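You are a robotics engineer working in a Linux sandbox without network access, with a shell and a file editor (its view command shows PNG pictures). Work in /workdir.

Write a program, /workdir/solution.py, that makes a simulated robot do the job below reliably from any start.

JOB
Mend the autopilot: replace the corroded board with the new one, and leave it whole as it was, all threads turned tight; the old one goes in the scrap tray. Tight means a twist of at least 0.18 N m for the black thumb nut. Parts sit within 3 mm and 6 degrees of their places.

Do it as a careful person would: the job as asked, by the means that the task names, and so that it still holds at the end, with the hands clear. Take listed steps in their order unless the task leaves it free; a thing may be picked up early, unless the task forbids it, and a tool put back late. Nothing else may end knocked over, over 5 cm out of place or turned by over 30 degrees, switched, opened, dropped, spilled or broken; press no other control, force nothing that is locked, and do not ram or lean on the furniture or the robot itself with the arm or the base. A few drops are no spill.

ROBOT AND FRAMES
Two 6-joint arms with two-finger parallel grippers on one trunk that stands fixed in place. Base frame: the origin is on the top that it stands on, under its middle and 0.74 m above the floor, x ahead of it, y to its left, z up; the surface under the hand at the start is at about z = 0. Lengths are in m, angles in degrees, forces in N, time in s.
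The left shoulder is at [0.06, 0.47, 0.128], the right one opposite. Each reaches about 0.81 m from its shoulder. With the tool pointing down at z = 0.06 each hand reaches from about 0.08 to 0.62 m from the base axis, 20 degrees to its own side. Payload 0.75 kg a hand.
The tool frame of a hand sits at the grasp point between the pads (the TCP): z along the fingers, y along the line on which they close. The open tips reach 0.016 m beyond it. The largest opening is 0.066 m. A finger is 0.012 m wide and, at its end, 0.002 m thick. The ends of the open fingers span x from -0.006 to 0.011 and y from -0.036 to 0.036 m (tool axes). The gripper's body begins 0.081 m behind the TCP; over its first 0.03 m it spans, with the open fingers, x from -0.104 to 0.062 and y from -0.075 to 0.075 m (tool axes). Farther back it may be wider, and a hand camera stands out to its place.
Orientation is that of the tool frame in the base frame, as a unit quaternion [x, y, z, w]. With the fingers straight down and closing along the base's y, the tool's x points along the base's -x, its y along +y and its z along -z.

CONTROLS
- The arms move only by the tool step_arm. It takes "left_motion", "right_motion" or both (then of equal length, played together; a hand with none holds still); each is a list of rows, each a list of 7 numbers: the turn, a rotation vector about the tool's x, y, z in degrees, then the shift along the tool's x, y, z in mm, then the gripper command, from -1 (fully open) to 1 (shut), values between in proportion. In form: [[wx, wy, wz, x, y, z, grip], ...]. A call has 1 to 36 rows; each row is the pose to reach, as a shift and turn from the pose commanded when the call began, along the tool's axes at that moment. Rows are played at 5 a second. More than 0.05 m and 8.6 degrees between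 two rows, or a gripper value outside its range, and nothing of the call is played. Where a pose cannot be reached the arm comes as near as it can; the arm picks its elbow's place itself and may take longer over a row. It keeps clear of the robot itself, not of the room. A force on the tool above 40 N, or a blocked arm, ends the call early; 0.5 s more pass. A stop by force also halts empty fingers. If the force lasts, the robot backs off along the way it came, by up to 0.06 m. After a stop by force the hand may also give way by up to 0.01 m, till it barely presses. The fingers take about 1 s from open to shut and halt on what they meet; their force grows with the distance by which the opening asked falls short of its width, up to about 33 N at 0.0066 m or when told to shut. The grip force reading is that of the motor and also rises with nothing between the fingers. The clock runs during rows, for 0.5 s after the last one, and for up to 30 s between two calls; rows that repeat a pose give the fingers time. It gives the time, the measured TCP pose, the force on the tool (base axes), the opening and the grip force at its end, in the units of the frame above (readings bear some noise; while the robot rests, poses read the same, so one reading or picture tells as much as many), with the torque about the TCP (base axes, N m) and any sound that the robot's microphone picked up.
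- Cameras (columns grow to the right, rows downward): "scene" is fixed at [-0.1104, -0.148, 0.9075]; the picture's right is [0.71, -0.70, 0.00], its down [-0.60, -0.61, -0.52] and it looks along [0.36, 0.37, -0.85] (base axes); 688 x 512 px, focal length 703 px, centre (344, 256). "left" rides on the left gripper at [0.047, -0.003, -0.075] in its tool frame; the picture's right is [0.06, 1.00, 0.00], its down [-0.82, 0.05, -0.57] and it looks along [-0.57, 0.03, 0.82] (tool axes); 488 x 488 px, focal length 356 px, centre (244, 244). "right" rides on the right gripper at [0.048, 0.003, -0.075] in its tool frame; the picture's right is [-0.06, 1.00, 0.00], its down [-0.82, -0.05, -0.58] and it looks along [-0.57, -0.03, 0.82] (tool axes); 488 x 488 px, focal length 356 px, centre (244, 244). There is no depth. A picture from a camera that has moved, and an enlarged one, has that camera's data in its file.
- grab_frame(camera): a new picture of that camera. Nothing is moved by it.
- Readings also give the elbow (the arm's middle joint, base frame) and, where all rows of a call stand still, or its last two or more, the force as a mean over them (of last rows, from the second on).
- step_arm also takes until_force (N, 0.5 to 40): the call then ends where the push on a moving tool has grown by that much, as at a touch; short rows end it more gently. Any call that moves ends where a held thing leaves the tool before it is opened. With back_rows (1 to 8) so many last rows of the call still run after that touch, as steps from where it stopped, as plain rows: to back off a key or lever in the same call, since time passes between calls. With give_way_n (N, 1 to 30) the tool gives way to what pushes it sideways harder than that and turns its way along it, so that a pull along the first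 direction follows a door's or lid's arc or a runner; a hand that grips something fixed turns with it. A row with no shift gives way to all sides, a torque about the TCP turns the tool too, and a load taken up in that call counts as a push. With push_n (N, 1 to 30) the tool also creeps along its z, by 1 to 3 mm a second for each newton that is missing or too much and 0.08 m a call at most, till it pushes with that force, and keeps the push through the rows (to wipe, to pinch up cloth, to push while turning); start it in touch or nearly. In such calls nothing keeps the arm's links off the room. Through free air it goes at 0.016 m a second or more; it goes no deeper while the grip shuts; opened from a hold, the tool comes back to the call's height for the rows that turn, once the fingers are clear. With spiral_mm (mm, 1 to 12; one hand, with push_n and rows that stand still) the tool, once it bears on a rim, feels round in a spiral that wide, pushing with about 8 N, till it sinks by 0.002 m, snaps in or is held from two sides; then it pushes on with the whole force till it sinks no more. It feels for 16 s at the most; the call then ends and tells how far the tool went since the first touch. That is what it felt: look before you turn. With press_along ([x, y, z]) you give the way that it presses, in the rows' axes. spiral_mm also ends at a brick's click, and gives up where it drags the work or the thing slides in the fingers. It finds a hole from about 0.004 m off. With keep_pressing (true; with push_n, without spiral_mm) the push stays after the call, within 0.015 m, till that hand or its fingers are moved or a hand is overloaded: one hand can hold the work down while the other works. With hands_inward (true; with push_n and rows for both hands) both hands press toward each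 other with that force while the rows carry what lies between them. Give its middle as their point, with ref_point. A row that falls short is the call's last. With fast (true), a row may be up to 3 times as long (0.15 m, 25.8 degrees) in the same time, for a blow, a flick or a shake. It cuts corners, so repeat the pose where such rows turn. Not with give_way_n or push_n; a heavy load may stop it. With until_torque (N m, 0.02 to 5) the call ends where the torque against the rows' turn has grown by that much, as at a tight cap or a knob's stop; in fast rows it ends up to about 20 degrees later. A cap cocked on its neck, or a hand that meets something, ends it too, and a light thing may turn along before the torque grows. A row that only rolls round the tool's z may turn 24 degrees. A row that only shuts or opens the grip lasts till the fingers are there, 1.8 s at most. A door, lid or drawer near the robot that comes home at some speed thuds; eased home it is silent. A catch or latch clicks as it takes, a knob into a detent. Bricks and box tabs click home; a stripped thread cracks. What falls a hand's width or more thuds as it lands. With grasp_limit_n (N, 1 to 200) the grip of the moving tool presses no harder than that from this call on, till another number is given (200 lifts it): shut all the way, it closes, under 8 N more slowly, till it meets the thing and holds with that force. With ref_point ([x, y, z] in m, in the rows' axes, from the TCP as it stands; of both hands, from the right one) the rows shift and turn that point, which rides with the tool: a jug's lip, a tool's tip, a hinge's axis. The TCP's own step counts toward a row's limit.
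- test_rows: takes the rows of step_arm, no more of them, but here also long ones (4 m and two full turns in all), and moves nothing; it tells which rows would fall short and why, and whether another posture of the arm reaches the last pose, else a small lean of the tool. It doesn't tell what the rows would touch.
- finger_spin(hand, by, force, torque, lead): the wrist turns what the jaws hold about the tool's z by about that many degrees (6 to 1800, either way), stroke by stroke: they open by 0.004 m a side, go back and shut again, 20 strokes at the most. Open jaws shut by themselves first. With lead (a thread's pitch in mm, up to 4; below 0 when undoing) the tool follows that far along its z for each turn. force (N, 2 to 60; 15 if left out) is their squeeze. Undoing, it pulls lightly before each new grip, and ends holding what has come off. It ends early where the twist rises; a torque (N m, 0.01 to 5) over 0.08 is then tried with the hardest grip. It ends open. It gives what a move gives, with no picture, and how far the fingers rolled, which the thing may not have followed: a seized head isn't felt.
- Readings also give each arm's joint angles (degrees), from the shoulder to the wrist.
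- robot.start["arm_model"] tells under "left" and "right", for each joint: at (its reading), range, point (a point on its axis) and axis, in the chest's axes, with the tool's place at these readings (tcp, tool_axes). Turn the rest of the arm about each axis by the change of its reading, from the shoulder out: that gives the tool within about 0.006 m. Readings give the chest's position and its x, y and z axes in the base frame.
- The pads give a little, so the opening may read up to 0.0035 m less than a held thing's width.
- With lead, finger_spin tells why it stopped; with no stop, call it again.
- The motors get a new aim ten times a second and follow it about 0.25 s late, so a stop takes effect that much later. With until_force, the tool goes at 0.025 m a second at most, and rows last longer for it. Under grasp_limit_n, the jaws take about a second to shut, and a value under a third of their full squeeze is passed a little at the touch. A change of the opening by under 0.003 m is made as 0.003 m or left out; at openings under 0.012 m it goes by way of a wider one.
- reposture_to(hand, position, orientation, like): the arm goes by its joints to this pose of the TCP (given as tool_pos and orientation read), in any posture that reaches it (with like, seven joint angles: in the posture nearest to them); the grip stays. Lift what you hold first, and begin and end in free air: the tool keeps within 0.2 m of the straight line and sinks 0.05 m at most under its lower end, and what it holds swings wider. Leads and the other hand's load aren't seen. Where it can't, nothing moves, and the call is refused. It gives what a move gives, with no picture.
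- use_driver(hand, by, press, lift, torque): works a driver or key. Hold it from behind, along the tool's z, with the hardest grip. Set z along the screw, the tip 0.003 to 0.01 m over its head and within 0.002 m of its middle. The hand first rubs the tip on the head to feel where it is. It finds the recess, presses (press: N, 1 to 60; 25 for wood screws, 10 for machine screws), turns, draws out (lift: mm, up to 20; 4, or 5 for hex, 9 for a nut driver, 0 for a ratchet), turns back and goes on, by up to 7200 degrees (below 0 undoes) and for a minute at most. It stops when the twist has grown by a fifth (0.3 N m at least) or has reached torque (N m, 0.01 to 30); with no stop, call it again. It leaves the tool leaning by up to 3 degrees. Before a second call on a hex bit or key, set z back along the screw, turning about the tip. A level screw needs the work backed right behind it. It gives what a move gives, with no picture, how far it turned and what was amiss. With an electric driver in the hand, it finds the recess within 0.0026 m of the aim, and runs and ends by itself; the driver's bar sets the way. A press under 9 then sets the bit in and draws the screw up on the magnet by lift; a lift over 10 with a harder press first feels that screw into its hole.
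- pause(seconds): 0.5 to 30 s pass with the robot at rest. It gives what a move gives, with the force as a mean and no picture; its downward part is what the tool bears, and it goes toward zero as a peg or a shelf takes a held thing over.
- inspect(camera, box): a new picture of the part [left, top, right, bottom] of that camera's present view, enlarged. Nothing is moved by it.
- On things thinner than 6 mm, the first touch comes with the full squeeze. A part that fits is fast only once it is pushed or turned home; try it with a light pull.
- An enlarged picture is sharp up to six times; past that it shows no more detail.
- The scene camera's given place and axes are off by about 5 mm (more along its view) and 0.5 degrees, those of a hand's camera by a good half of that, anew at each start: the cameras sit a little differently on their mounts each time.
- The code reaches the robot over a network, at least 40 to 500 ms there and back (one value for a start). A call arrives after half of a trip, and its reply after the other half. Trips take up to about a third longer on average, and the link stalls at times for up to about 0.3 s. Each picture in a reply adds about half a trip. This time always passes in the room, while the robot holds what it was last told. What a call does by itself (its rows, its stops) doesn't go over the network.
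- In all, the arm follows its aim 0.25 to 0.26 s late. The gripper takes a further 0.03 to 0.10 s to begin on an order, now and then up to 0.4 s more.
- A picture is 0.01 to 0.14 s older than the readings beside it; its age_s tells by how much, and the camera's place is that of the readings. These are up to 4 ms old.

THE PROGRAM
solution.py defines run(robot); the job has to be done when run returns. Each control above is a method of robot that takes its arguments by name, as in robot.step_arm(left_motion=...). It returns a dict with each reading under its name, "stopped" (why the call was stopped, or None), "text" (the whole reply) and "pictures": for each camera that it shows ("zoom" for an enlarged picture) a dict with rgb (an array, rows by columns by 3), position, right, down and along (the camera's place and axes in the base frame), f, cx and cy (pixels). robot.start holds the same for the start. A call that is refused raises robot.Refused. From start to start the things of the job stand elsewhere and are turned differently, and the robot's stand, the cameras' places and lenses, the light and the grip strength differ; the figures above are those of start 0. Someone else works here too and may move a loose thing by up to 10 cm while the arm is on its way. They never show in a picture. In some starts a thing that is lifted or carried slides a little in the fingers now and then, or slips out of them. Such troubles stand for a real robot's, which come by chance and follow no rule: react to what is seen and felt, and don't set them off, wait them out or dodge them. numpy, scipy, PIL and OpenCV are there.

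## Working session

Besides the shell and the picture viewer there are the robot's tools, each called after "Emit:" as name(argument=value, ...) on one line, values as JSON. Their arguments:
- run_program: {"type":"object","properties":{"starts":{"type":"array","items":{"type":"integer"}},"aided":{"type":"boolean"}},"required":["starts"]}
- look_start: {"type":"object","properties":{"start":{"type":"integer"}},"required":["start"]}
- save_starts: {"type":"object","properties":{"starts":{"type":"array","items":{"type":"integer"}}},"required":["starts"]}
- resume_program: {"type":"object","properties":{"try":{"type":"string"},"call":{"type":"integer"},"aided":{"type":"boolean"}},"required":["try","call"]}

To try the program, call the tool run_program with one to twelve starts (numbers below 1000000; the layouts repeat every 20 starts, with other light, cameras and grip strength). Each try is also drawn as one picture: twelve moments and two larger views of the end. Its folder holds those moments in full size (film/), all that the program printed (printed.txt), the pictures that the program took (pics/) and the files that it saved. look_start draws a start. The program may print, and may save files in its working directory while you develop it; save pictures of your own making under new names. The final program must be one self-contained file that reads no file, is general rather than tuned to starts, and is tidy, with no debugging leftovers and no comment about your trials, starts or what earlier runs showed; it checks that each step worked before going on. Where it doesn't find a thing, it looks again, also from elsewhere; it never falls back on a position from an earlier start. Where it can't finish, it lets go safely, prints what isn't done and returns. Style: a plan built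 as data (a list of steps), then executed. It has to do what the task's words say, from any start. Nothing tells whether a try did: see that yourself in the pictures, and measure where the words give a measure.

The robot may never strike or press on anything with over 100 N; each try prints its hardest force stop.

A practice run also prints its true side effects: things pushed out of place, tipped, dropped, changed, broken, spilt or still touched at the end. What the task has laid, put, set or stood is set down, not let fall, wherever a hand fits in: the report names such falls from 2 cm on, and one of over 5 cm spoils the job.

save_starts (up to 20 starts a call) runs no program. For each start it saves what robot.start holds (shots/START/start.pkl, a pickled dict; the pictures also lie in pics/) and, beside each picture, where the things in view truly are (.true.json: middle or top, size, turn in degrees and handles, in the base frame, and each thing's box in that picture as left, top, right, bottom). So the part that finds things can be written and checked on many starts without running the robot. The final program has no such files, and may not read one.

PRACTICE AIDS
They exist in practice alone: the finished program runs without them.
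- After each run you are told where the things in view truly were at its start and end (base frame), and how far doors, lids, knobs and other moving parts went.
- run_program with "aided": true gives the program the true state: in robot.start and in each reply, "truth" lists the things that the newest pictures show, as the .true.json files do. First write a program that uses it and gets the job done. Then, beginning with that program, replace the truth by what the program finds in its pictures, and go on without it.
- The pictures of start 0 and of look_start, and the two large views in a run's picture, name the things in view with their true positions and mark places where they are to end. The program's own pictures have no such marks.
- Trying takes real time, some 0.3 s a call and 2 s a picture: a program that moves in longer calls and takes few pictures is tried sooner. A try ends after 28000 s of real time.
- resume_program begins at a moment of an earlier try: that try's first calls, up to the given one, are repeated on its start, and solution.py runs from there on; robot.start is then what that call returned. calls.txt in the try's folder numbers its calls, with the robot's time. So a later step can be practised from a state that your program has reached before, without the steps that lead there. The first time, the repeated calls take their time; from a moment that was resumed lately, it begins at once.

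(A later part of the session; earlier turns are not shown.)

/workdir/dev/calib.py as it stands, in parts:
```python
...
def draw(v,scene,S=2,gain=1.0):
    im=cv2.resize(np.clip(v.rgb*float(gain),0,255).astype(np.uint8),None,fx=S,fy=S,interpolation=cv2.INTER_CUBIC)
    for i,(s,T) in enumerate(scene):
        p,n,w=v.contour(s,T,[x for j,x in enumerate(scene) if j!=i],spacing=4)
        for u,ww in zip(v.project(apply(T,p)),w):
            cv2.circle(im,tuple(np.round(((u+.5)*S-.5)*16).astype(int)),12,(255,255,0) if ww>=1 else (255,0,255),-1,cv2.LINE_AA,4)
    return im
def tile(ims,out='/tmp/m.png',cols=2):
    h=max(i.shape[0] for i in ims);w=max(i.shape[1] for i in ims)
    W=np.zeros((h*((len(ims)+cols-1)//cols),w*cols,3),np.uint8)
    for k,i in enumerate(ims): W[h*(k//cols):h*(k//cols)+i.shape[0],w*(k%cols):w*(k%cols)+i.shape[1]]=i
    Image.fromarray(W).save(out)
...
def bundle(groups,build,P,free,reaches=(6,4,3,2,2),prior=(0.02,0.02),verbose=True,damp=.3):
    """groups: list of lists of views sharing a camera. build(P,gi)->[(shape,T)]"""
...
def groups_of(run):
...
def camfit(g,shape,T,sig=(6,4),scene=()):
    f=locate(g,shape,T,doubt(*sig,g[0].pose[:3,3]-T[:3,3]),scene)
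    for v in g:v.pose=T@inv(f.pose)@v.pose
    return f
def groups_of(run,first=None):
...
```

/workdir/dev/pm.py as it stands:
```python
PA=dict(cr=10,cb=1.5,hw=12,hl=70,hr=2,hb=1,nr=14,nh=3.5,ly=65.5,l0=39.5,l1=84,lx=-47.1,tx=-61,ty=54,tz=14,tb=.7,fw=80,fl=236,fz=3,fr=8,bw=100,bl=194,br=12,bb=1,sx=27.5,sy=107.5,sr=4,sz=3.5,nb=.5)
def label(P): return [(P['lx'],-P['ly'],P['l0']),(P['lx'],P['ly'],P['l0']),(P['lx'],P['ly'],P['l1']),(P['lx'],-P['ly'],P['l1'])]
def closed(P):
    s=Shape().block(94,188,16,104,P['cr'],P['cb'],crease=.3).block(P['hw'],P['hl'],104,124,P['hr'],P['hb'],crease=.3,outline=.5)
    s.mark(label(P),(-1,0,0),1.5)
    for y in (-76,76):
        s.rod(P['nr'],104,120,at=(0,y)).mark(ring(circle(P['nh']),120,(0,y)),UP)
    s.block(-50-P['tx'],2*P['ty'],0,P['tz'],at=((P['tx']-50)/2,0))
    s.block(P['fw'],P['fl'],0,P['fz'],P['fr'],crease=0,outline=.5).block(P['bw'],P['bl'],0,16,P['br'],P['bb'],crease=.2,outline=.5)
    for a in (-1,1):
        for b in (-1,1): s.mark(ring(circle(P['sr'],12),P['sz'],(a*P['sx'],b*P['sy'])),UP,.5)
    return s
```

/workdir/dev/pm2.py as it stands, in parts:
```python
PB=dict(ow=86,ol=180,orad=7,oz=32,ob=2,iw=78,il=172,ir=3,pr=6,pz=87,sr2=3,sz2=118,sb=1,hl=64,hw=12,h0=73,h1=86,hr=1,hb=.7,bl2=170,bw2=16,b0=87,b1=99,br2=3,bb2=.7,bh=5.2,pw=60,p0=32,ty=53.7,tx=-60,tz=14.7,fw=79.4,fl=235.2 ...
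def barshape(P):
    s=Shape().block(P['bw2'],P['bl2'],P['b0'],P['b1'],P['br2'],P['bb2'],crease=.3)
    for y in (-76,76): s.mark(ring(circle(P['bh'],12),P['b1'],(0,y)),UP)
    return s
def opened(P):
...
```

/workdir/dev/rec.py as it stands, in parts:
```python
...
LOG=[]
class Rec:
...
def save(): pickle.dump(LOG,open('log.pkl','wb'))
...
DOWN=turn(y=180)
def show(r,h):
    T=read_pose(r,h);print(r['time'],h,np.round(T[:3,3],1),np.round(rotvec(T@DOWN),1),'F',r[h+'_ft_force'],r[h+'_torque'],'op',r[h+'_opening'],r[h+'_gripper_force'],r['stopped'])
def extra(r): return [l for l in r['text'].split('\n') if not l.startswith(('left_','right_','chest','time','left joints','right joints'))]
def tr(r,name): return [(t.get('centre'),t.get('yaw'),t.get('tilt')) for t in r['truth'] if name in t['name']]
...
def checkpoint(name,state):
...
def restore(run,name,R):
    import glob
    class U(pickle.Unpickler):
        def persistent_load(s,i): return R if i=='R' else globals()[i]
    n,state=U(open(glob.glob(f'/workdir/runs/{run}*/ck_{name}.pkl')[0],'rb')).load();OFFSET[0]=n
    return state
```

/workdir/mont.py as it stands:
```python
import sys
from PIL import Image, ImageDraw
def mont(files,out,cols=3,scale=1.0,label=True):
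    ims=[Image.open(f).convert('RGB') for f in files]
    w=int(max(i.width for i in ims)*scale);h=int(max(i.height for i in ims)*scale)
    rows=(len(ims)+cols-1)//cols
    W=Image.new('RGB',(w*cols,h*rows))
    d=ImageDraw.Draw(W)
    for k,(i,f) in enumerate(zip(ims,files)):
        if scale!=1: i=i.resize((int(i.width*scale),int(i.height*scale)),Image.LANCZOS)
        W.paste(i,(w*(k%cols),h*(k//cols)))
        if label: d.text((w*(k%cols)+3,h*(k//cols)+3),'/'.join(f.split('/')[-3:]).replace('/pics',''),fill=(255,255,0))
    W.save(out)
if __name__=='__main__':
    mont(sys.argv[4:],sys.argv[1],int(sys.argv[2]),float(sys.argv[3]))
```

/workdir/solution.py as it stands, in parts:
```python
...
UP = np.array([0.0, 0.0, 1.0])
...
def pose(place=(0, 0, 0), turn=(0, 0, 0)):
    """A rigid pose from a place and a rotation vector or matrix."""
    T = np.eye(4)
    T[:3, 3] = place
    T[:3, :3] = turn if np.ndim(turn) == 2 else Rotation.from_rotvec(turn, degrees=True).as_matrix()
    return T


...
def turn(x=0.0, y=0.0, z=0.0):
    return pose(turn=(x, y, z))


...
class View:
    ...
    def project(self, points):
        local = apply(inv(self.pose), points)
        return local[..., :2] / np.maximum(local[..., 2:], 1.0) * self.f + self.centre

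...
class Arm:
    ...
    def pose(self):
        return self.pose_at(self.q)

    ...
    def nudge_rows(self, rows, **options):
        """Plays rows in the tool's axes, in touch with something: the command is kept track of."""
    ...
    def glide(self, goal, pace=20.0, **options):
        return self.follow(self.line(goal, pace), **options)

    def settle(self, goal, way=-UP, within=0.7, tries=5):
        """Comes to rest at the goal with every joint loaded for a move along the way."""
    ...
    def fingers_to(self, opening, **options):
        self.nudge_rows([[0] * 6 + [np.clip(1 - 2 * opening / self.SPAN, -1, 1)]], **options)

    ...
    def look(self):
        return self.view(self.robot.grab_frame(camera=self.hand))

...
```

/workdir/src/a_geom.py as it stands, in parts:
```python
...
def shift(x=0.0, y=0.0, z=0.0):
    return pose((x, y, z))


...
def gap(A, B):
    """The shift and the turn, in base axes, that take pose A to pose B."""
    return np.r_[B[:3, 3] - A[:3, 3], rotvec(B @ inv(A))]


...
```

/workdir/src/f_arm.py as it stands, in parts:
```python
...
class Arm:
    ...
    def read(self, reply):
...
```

View /tmp/m.png

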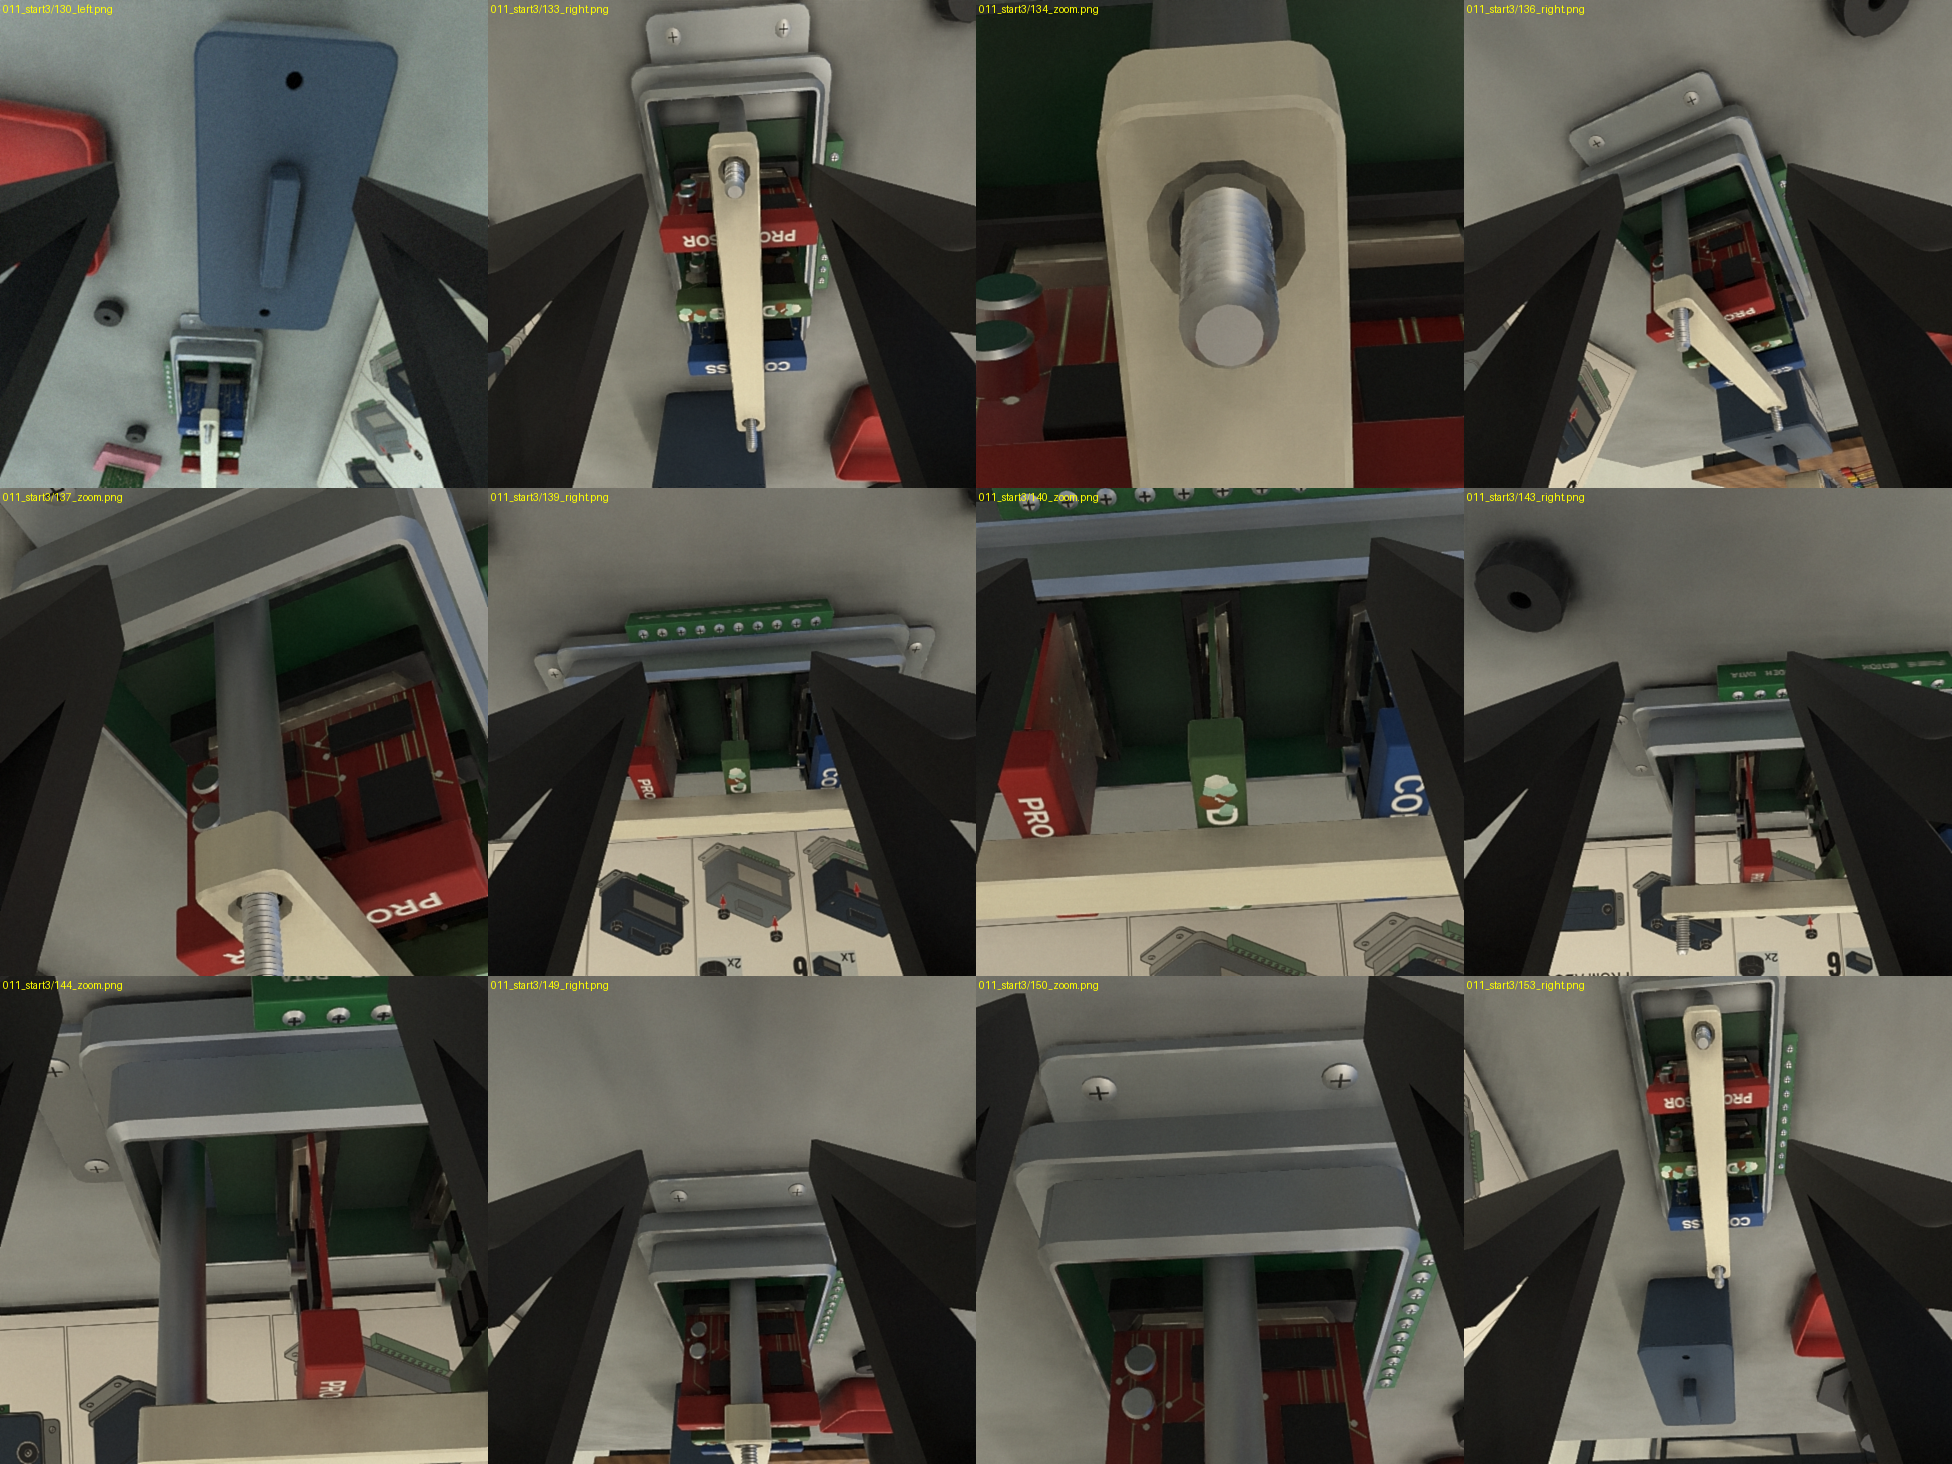

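```bash
cd /workdir; cat > /tmp/t.py <<'EOF'
exec(open('/workdir/dev/calib.py').read());exec(open('/workdir/dev/pm2.py').read())
G=groups_of('011','008');T=shift(310,0,0)
use=[3,4,5,6,7,8,14,15,16,17,24,25]
def build(P,v):
    return [(opened(P),T)]+([(barshape(P),T)] if v.call<65 else [])
for i in use:
    g=G[i];sc=build(PB,g[0])
    f=camfit(g,sc[0][0],T,scene=sc[1:]);print(i,f.support,f.count,gap(g[0].tool@g[0].mount,g[0].pose))
free='ow ol orad oz ob iw il ir pr sr2 sz2 sb h0 hr hb br2 bb2 bh pw'.split()
bundle([G[i] for i in use],build,PB,free,reaches=(8,6,4,3,2))
pickle.dump(PB,open('/workdir/dev/PB.pkl','wb'))
ims=[draw(v,build(PB,v),S=1.3,gain=1.3) for v in (G[3][1],G[4][1],G[6][1],G[7][1],G[15][1],G[24][1])]
tile(ims,cols=3);pickle.dump([[v.pose for v in g] for g in G],open('/tmp/G.pkl','wb'))
EOF
python3 /tmp/t.py
```

```text
3 0.4789183141121477 544.6737986397455 [-7.08  2.79 -3.87  2.7   0.08 -2.63]
4 0.48668579664305467 644.5180004943973 [-5.99  6.17  1.45  1.61  0.34 -3.11]
5 0.5557813404827152 775.9263294479186 [-0.49  6.43  2.52  2.75  2.5  -2.44]
6 0.541373230550819 628.1012220850604 [-4.17  7.21  6.8   2.97  3.61 -2.49]
7 0.48310239715249365 587.4525149374323 [-5.07  6.46  1.19  1.26 -0.02 -3.15]
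8 0.6205171711519214 1172.0948845888643 [-7.67  4.18 -0.99  2.08  0.11 -2.6 ]
14 0.6183025511832893 1064.5315023722692 [ 2.51 -2.06 -2.51  0.45 -0.91 -2.99]
15 0.5200270665646874 916.4957021136051 [ 2.37 -1.62 -2.41  0.51 -1.21 -2.99]
16 0.5905138863380781 1193.1333073460867 [ 1.6  -2.96 -1.78  0.8  -1.08 -2.87]
17 0.5813757222201645 319.1752714988703 [ 2.95 -1.87 -3.21  0.26 -0.63 -2.97]
24 0.5408137709639114 744.159748846342 [ 1.68 -1.9  -2.76  0.42 -0.98 -2.93]
25 0.612456649247373 1393.03264871315 [ 2.23 -2.97 -2.25  0.65 -0.84 -2.87]
med [0.43 0.72 0.57 0.79 0.49 0.71 0.61 0.6  0.69 0.82 0.39 0.54 0.45 0.49 0.57 0.89 0.45 0.53 0.4  0.44 0.61 0.49 0.55]
ow=87.32(0.02) ol=180.01(0.03) orad=7.08(0.07) oz=32.26(0.01) ob=2.71(0.01) iw=79.05(0.01) il=170.79(0.03) ir=2.48(0.13) pr=6.09(0.00) sr2=3.00(0.00) sz2=119.24(0.03) sb=1.20(0.02) h0=74.57(0.01) hr=1.27(0.02) hb=0.14(0.00) br2=2.26(0.02) bb2=-0.02(0.00) bh=5.11(0.01) pw=63.60(0.02)
```

View /tmp/m.png

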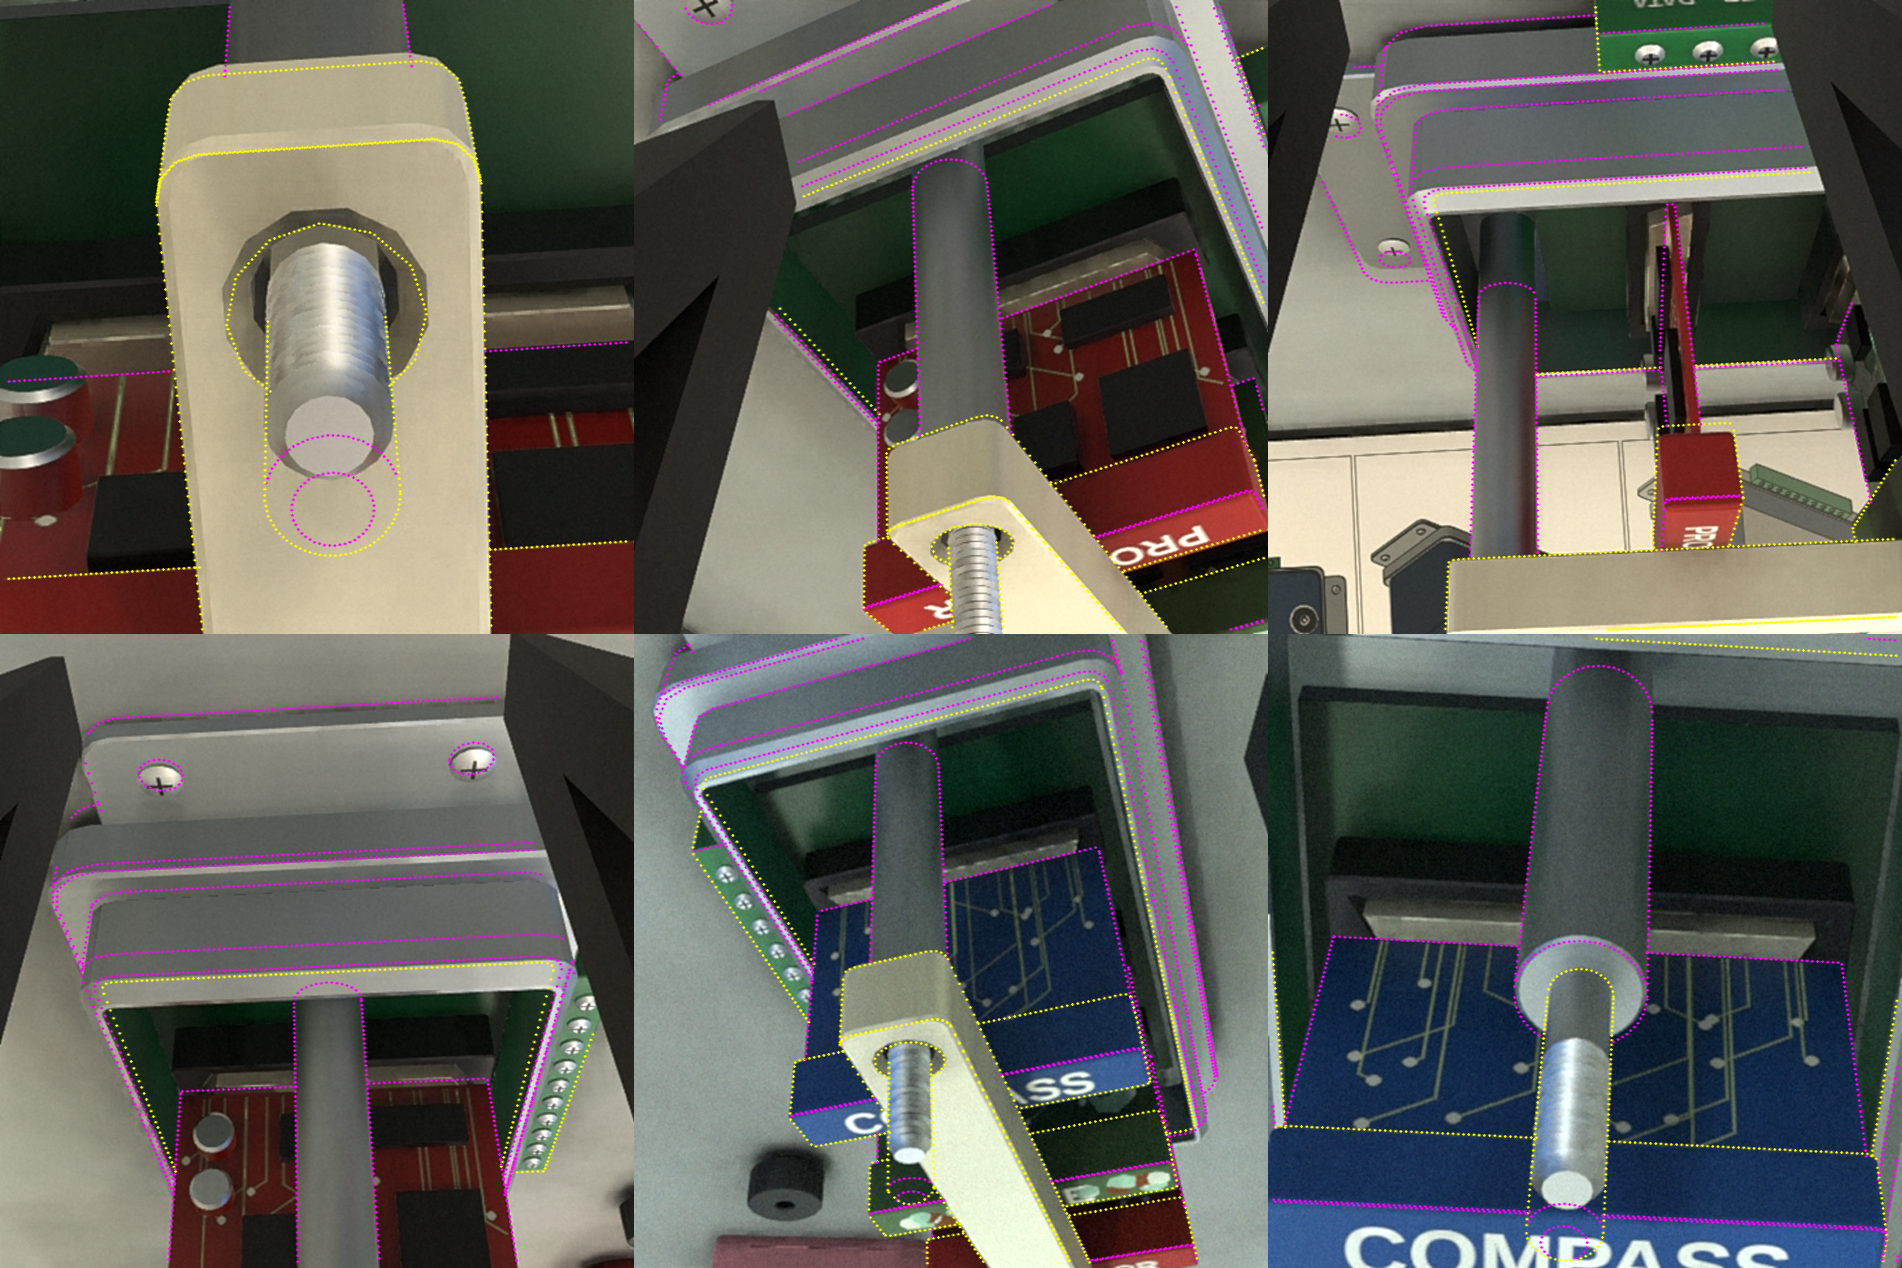

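```bash
cd /workdir; cat > /tmp/t.py <<'EOF'
exec(open('/workdir/dev/calib.py').read());exec(open('/workdir/dev/pm2.py').read())
G=groups_of('011','008');T=shift(310,0,0)
PB.update(sz2=114,oz=36,ob=3,ow=87,ol=181,iw=79,il=173,h0=75,pw=64,bh=5.4,b0=86.5,pz=86.5,b1=98.5,br2=3,bb2=.6,hb=.6,hr=1)
use=[3,4,5,6,7,8,14,15,16,17,24,25]
def build(P,v):
    P={**P,'pz':P['b0'],'b1':P['b0']+12}
    return [(opened(P),T)]+([(barshape(P),T)] if v.call<65 else [])
for i in use:
    g=G[i];sc=build(PB,g[0])
    f=camfit(g,sc[0][0],T,scene=sc[1:]);print(i,f.support,f.count,gap(g[0].tool@g[0].mount,g[0].pose))
free='ow ol orad oz ob iw il ir pr sr2 sz2 sb h0 br2 bh pw b0 tx ty tz fl fw fz sz sx sy bw bl bb'.split()
bundle([G[i] for i in use],build,PB,free,reaches=(8,6,4,3,2))
pickle.dump(PB,open('/workdir/dev/PB.pkl','wb'))
ims=[draw(v,build(PB,v),S=1.3,gain=1.3) for v in (G[3][1],G[4][1],G[6][1],G[7][1],G[15][1],G[24][1])]
tile(ims,cols=3);pickle.dump([[v.pose for v in g] for g in G],open('/tmp/G.pkl','wb'))
EOF
python3 /tmp/t.py
```

```text
3 0.5331821647736947 595.6177962686943 [-7.18  4.3  -0.75  1.99 -0.02 -2.61]
4 0.6163867237017889 796.9263950740428 [-7.12  4.32  0.76  2.06  0.19 -3.22]
5 0.6702659590089506 890.6494063310934 [-10.76   6.45  -2.92   2.83  -0.87  -2.32]
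6 0.6672293509531259 730.4826934234821 [-9.72  6.58 -0.74  3.05  0.48 -2.19]
7 0.6494682623384187 690.5796033444406 [-5.01  4.81 -2.46  2.09 -0.01 -3.13]
8 0.6613680205924649 1260.3690368430605 [-7.21  4.71  0.19  1.9   0.24 -2.56]
14 0.6441724282992939 1106.8814835466767 [ 2.26 -0.52 -1.06  0.36 -0.95 -2.94]
15 0.6285837631398539 1092.038571702868 [ 2.55 -1.51  0.24  1.03 -1.33 -3.03]
16 0.6210441196378654 1259.1669525657721 [ 1.37 -3.14 -1.18  0.94 -1.14 -2.85]
17 0.6046401130928036 329.40793361295937 [ 2.21 -2.23 -2.31  0.51 -0.84 -2.76]
24 0.6689344813261516 950.0207503794004 [ 1.66 -2.05  1.25  1.02 -1.02 -2.96]
25 0.6473877163652662 1486.9201069477433 [ 2.3  -3.05 -1.95  0.7  -0.8  -2.86]
med [0.42 0.43 0.41 0.28 0.45 0.44 0.45 0.59 0.52 0.34 0.38 0.49 0.48 0.44 0.52 0.4  0.46 0.5  0.5  0.45 0.59 0.48 0.55]
ow=86.07(0.01) ol=179.94(0.02) orad=6.21(0.05) oz=35.75(0.01) ob=3.00(0.01) iw=77.49(0.01) il=171.53(0.02) ir=2.55(0.07) pr=6.08(0.01) sr2=2.97(0.00) sz2=113.03(0.02) sb=0.98(0.01) h0=74.59(0.01) br2=2.88(0.02) bh=5.34(0.01) pw=63.98(0.02) b0=86.68(0.01) tx=-59.86(0.01) ty=53.69(0.02) tz=14.68(0.02) fl=235.51(0.06) fw=79.18(0.06) fz=4.27(0.07) sz=4.52(0.05) sx=26.90(0.03) sy=108.02(0.04) bw=99.36(0.02) bl=194.80(0.04) bb=0.40(0.01)
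```

View /tmp/m.png

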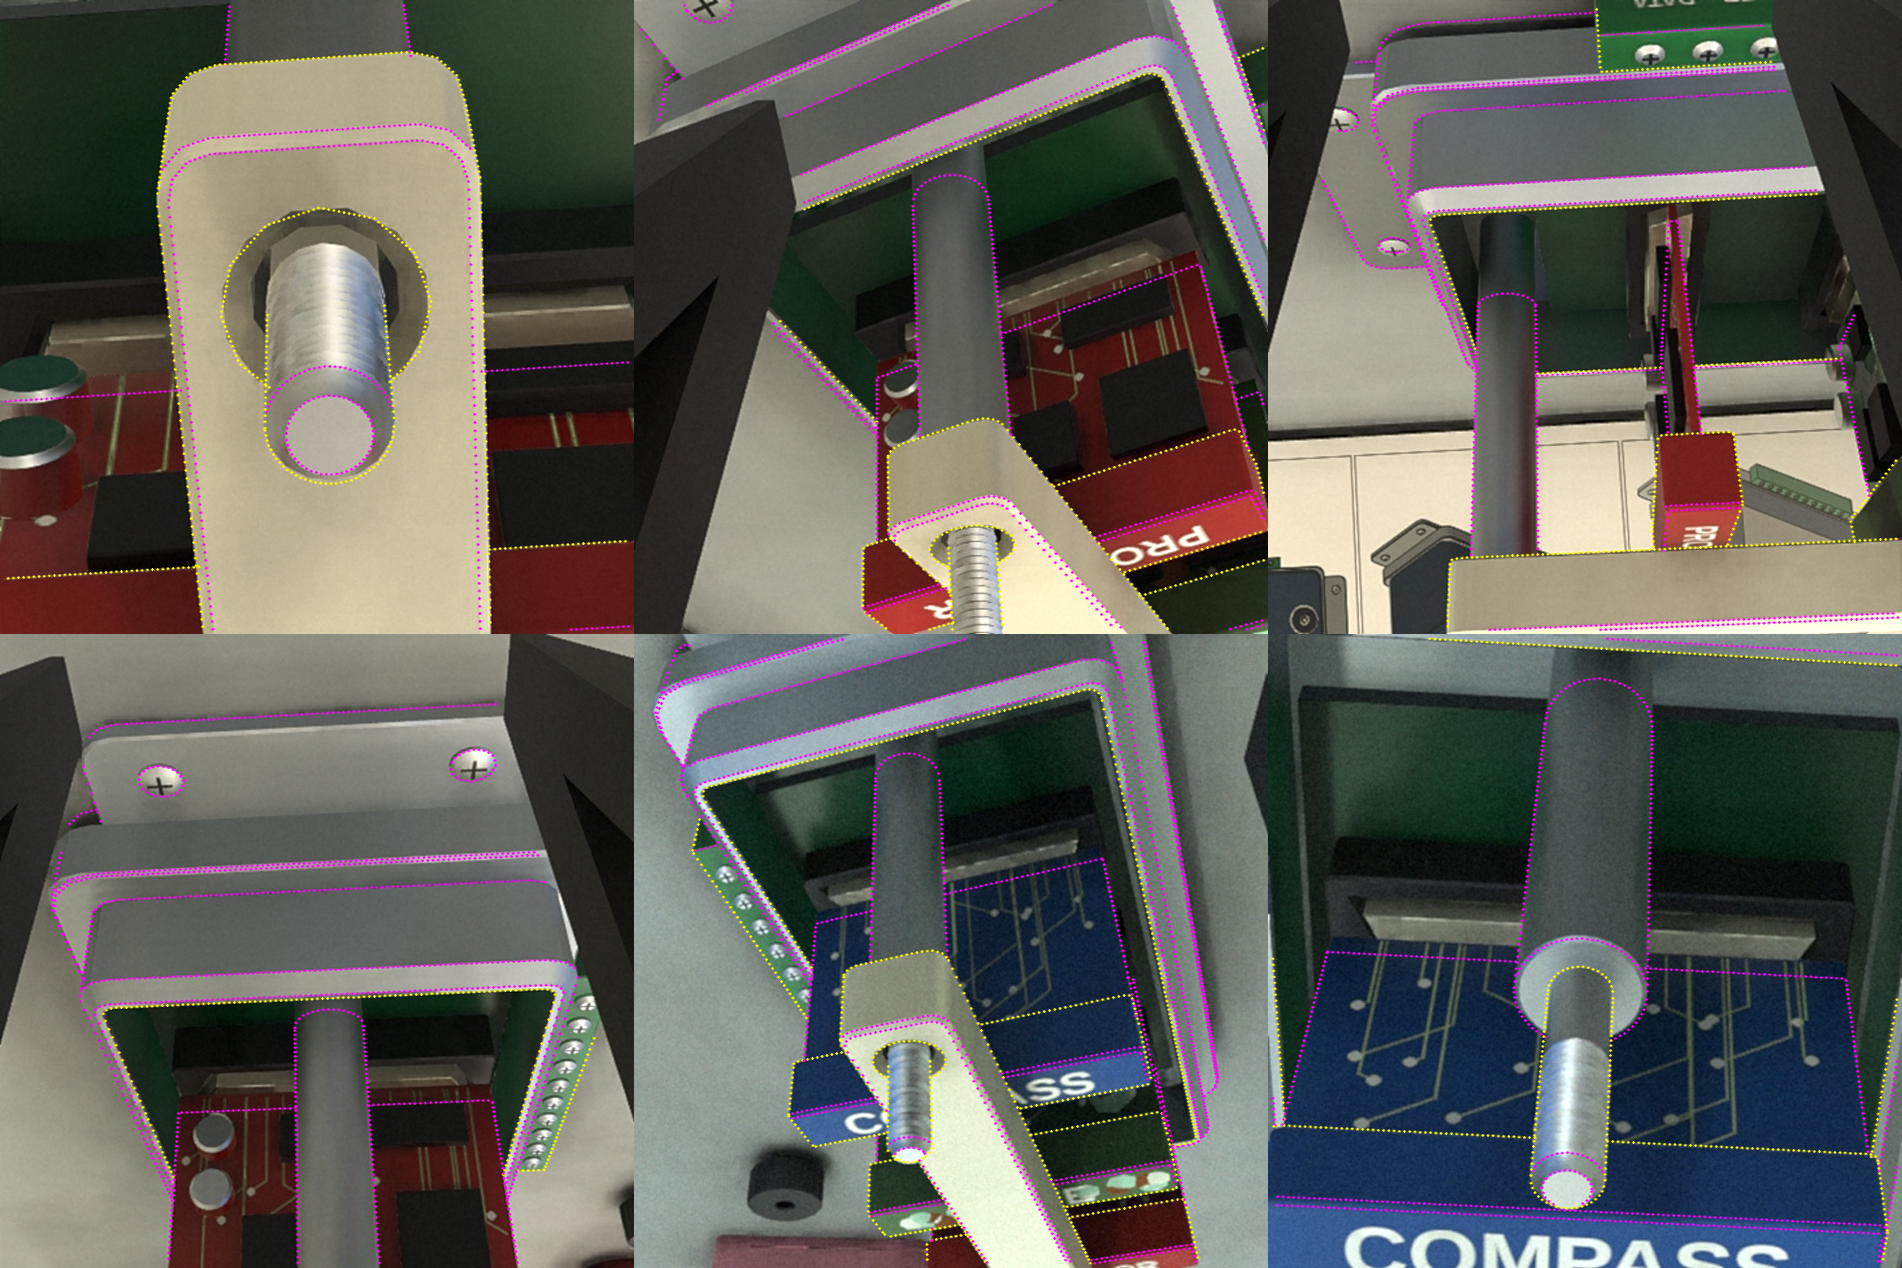

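```bash
cd /workdir; cat > dev/mk.sh <<'EOF'
#!/bin/bash
cd /workdir
cat src/[a-f]_*.py dev/rec.py dev/pm.py dev/pm2.py > solution.py
python3 -c "
import pickle
for n in 'PA','PB': print(n+'=',{k:round(float(v),2) for k,v in pickle.load(open(f'dev/{n}.pkl','rb')).items()})" >> solution.py
grep -v '^PA=%s' $1 >> solution.py; python3 -m py_compile solution.py; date
EOF
cat > dev/e8.py <<'EOF'
PB.update(pz=86.7,b1=98.7)
def run(robot):
    R=Rec(robot);A=restore('011','baroff',R);T=shift(310,0,0);S=opened(PB)
    a,b=A['left'],A['right']
    def zoom(x,pt,half):
        v=x.look();u=v.project(np.array(pt,float));u=np.clip(u,half,487-half)
        R.inspect(camera=x.hand,box=[int(u[0]-half),int(u[1]-half),int(u[0]+half),int(u[1]+half)])
    def sight(x):
        p=x.pose;f=x.sight([x.look()],S,T);print('sight',round(f.support,2),round(f.count),gap(p,x.pose))
    try:
        G=T@shift(0,0,86)@turn(y=-10)@DOWN
        a.glide(shift(z=70)@G);sight(a);a.fingers_to(34);a.glide(shift(z=30)@G);sight(a)
        a.glide(G,8);print(a.settle(G));sight(a);a.fingers_to(0);show(a.reply,'left');zoom(a,(280,0,70),80)
        for z in (4,8,12,16,20,25,35):
            a.glide(shift(z=z)@G,8) if z==4 else a.nudge_rows([[0,0,0,*(a.pose[:3,:3].T@UP*4)]]*2);show(a.reply,'left');print(tr(a.reply,'corroded'),extra(a.reply))
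        print(a.glide(shift(z=35)@G,8),tr(a.reply,'corroded'));zoom(a,(280,0,70),80)
        a.glide(shift(-110,0,35)@G,12);a.look()
        for P,pt,half in ((shift(-110,-130,70)@turn(x=30)@turn(z=90),(200,0,80),90),(shift(-180,-110,40)@turn(z=-30)@turn(x=45)@turn(z=90),(200,0,70),90)):
            b.glide(T@P@DOWN);zoom(b,pt,half);print(tr(LOG[-1][2],'corroded'))
        b.glide(shift(200,-250,200)@turn(z=90)@DOWN)
        P=shift(153,261,70)@turn(y=-10)@DOWN
        a.glide(shift(z=55)@P);a.look()
        print(a.glide(shift(z=-10)@P,5,until_force=5),a.pose[:3,3],a.force,tr(a.reply,'corroded'))
        a.fingers_to(36);print(tr(a.reply,'corroded'));a.glide(shift(z=50)@P);a.look();a.glide(shift(0,50,130)@P@turn(z=90));zoom(a,(153,261,30),120);print(tr(LOG[-1][2],'corroded'))
        for P,pt,half in ((shift(0,0,150),(310,0,25),60),(shift(-30,0,110)@turn(y=20),(310,0,25),60)):
            b.glide(T@P@DOWN);sight(b);zoom(b,pt,half)
        b.glide(T@shift(0,-30,170)@turn(z=90)@DOWN);b.glide(T@shift(0,10,150)@turn(z=90)@DOWN);zoom(b,(310,0,25),70)
        N=shift(175,-212,0)@turn(z=-25);G=N@shift(0,0,71)@turn(y=-10)@DOWN
        b.glide(shift(z=80)@G);b.fingers_to(40);b.glide(shift(z=30)@G);b.look()
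        checkpoint('oldgone',A)
    finally: save()
EOF
dev/mk.sh dev/e8.py
```

```text
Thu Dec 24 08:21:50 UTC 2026
```

Emit:
resume_program(try="011_start3", call=175, aided=true)

```text
start 3: the program ran to its end; ended at 567 s after 59 calls; force stops 0; side effects: none; picture: runs/012_start3/film.png
truly, at the start (base frame, m): autopilot cover middle [0.31, 0.0, 0.07], turned -90.0 degrees; new board middle [0.175, -0.212, 0.038], turned -115.0 degrees; black thumb nut middle [0.31, 0.076, 0.112], turned -90.0 degrees; black thumb nut middle [0.31, -0.076, 0.112], turned -90.0 degrees; scrap tray top [0.153, 0.261, 0.004], turned -97.0 degrees; board stand middle [0.175, -0.212, 0.008], turned -115.0 degrees; scrap tray middle [0.153, 0.261, 0.018], turned -97.0 degrees; leaflet middle [0.572, -0.051, 0.133], turned -89.0 degrees
truly, at the end (base frame, m): retaining bar middle [0.423, 0.169, 0.006], turned -90.0 degrees; autopilot cover middle [0.346, 0.292, 0.054], turned -91.0 degrees; compass board middle [0.31, 0.042, 0.053], turned -90.0 degrees; processor board middle [0.31, -0.042, 0.053], turned -90.0 degrees; new board middle [0.175, -0.212, 0.038], turned -115.0 degrees; black thumb nut middle [0.199, 0.12, 0.008], turned 154.0 degrees; black thumb nut middle [0.199, -0.119, 0.008], turned -140.0 degrees; corroded board middle [0.155, 0.269, 0.037], turned -89.0 degrees; scrap tray top [0.153, 0.261, 0.004], turned -97.0 degrees; board stand middle [0.175, -0.212, 0.008], turned -115.0 degrees; scrap tray middle [0.153, 0.261, 0.018], turned -97.0 degrees; leaflet middle [0.572, -0.051, 0.133], turned -89.0 degrees
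sight 0.71 558 [ 0.25  0.58 -0.87 -0.04 -0.36 -0.24]
sight 0.71 482 [-0.07  0.36 -0.55 -0.07 -0.11  0.28]
[ 0.04 -0.29 -1.74  0.13  0.22  0.02]
sight 0.71 371 [ 0.62  0.36 -0.28  0.16  0.01 -0.2 ]
480.6 left [308.5   1.5  88.3] [-0.5 -8.5  2.9] F [-1.1, 3.4, 0.6] [-0.08, -0.03, 0.0] op 0.011 29.1 None
483.4 left [308.9   1.5  93.4] [-0.2 -8.4  3.1] F [-0.9, 2.0, -3.7] [-0.03, -0.03, -0.04] op 0.011 29.2 None
[([0.31, 0.0, 0.058], -90.0, 0)] ['heard: pop']
484.7 left [309.1   1.2  96.9] [-0.3 -8.4  3.1] F [-0.1, -0.1, -3.3] [-0.01, -0.05, -0.03] op 0.011 29.5 None
[([0.31, -0.001, 0.062], -90.0, 0)] []
486.0 left [308.9   1.2 101.6] [-0.5 -8.5  3.1] F [-0.8, 0.8, -3.5] [-0.08, -0.03, -0.02] op 0.011 29.1 None
[([0.31, -0.001, 0.067], -90.0, 0)] []
487.3 left [308.6   1.7 104.5] [-0.3 -8.4  3.2] F [0.2, -0.4, -3.2] [-0.06, -0.08, 0.01] op 0.011 29.1 None
[([0.31, 0.0, 0.069], -90.0, 0)] []
488.6 left [308.8   1.3 109. ] [-0.5 -8.5  3.3] F [0.1, -1.3, -3.6] [-0.06, -0.03, 0.03] op 0.011 28.7 None
[([0.31, -0.001, 0.074], -90.0, 0)] []
489.9 left [308.7   1.3 112.8] [-0.3 -8.4  3.4] F [-0.2, -0.4, -3.3] [-0.05, -0.05, 0.03] op 0.011 29.3 None
[([0.31, -0.001, 0.078], -89.0, 0)] []
491.2 left [308.7   1.3 116.5] [-0.3 -8.4  3.4] F [-0.5, 0.7, -3.9] [-0.09, -0.05, 0.07] op 0.011 28.6 None
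[([0.31, -0.001, 0.081], -89.0, 0)] []
None [([0.31, -0.001, 0.088], -90.0, 0)]
[([0.202, 0.0, 0.091], -90.0, 1)]
[([0.202, 0.0, 0.091], -90.0, 1)]
stopped in row 18 (left hand): the force on the tool changed by as much as was asked; the commanded pose now lies on the row's line, as far along as the tool got [152.76 262.76  70.41] [ 1.   0.  -0.2] [([0.155, 0.267, 0.037], -89.0, 3)]
[([0.155, 0.269, 0.037], -89.0, 0)]
[([0.155, 0.269, 0.037], -89.0, 0)]
sight 0.71 700 [-0.61 -0.72 -0.19  0.37 -0.22 -0.27]
sight 0.7 524 [ 0.22 -0.63 -0.35  0.04  0.06  0.2 ]
CHECKPOINT oldgone call 234
```

```bash
cd /workdir; F=($(ls runs/012_start3/pics/*.png | grep -v 000_)); echo ${F[@]##*/}; python3 mont.py /tmp/m.png 4 0.8 ${F[@]:3:20}
```

```text
216_zoom.png 219_left.png 222_left.png 229_left.png 231_left.png 232_zoom.png 242_left.png 243_zoom.png 245_left.png 247_right.png 248_zoom.png 250_right.png 251_zoom.png 255_left.png 259_left.png 261_left.png 262_zoom.png 265_right.png 266_right.png 267_zoom.png 269_right.png 270_right.png 271_zoom.png 274_right.png 275_zoom.png 279_right.png
```

View /tmp/m.png

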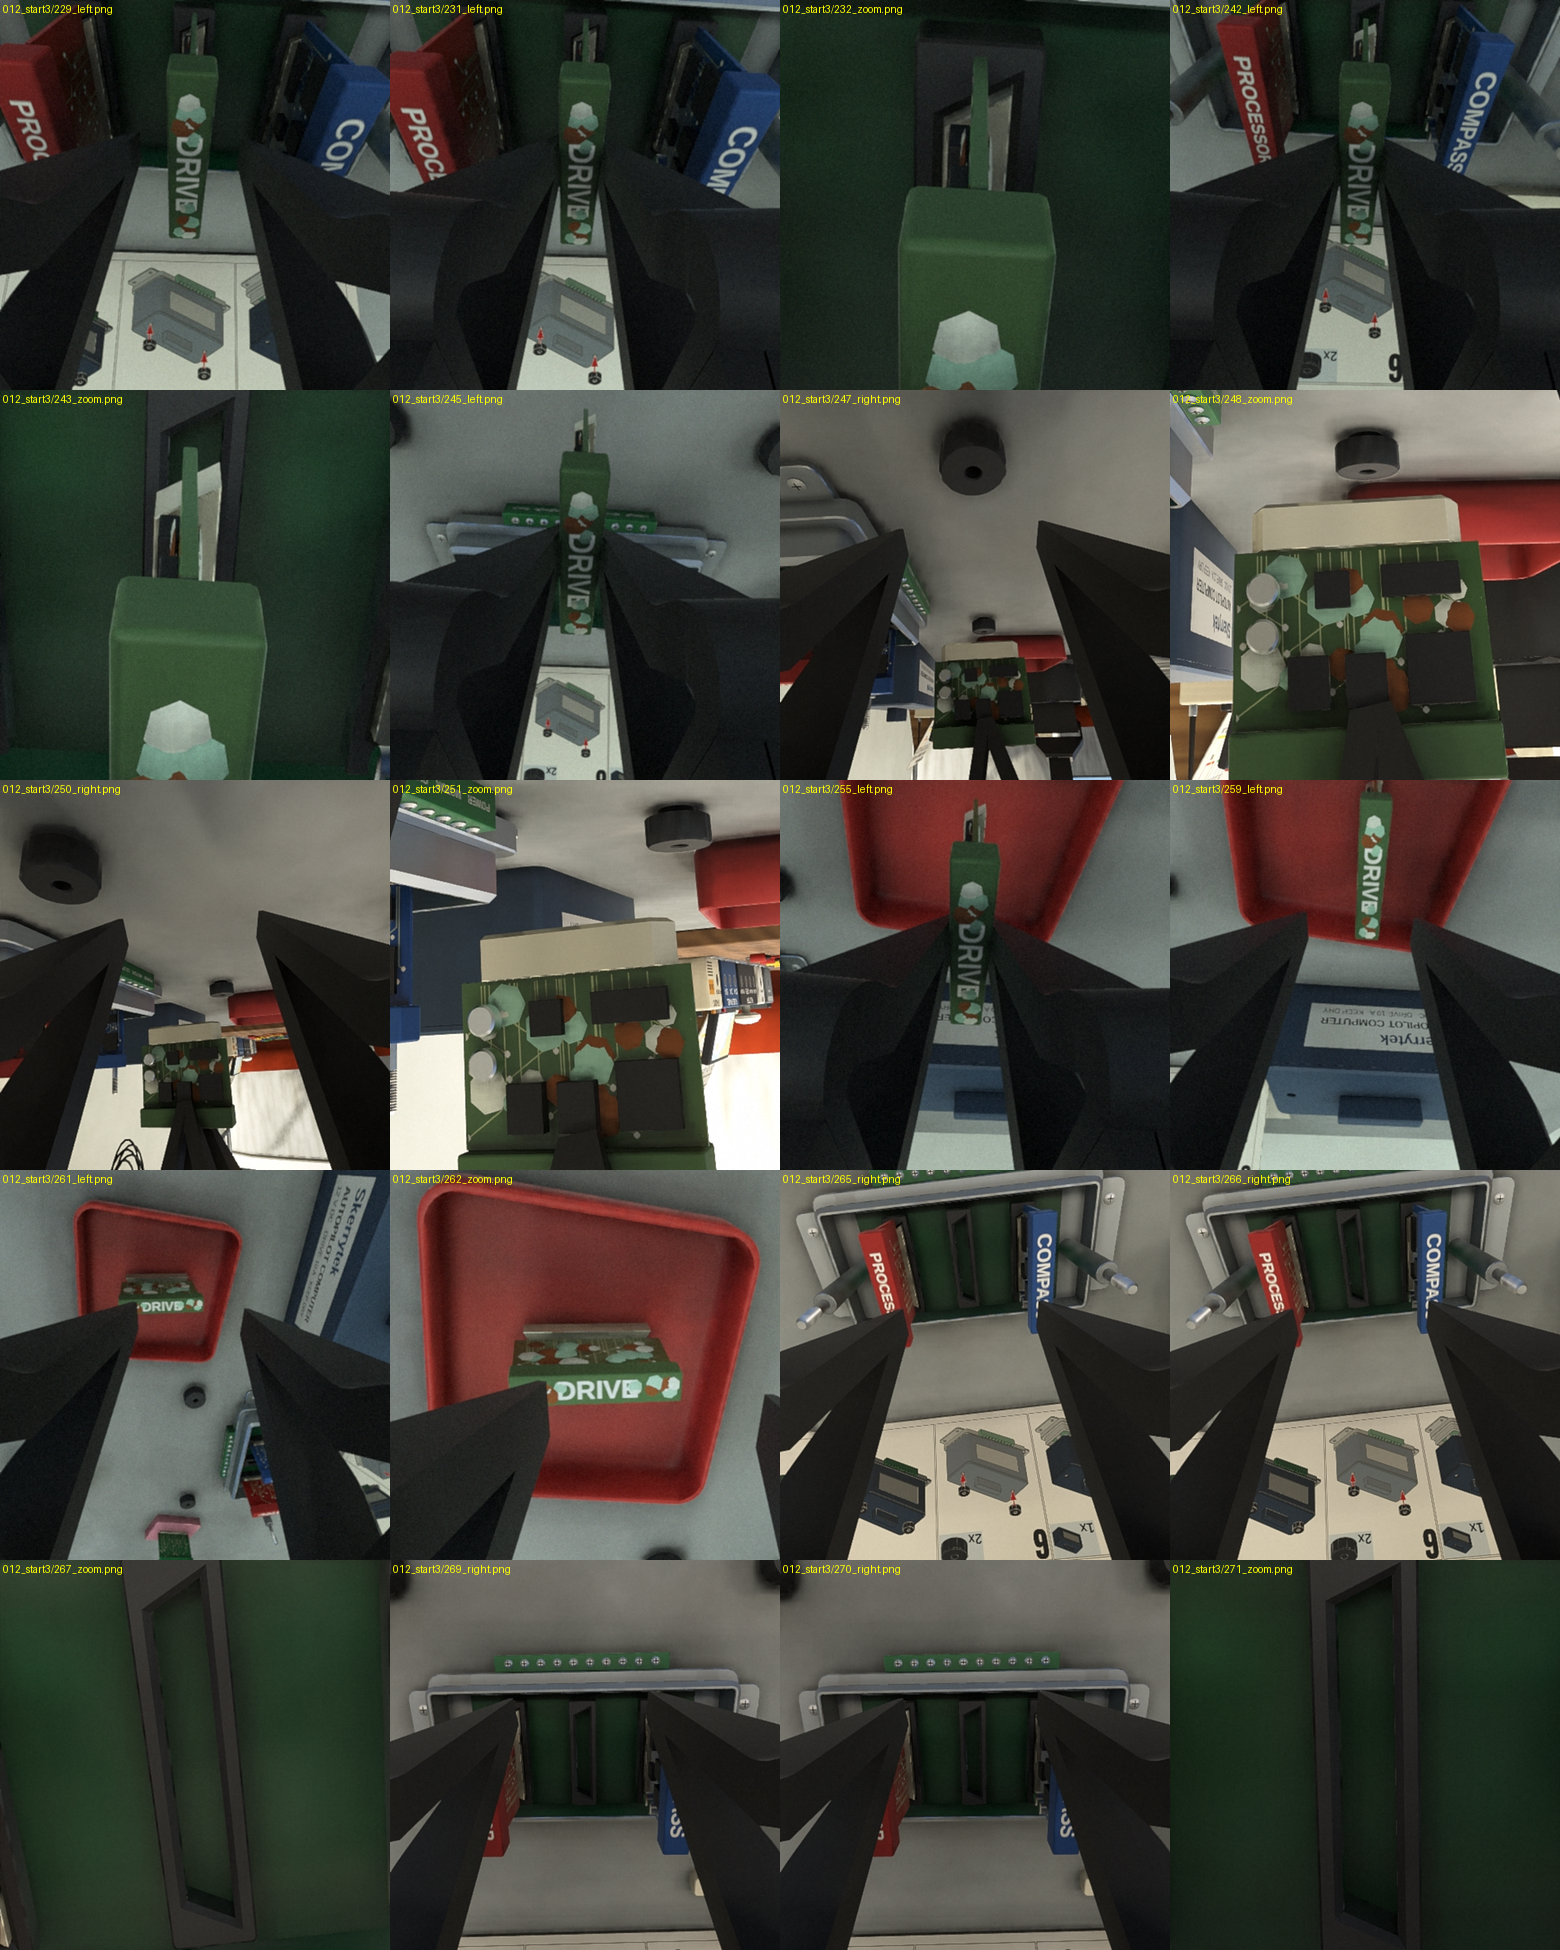

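```bash
cd /workdir; python3 mont.py /tmp/m.png 4 0.7 $(for i in $(seq 0 19); do echo shots/$i/pics/000_scene.png; done)
```

```text
(no output)
```

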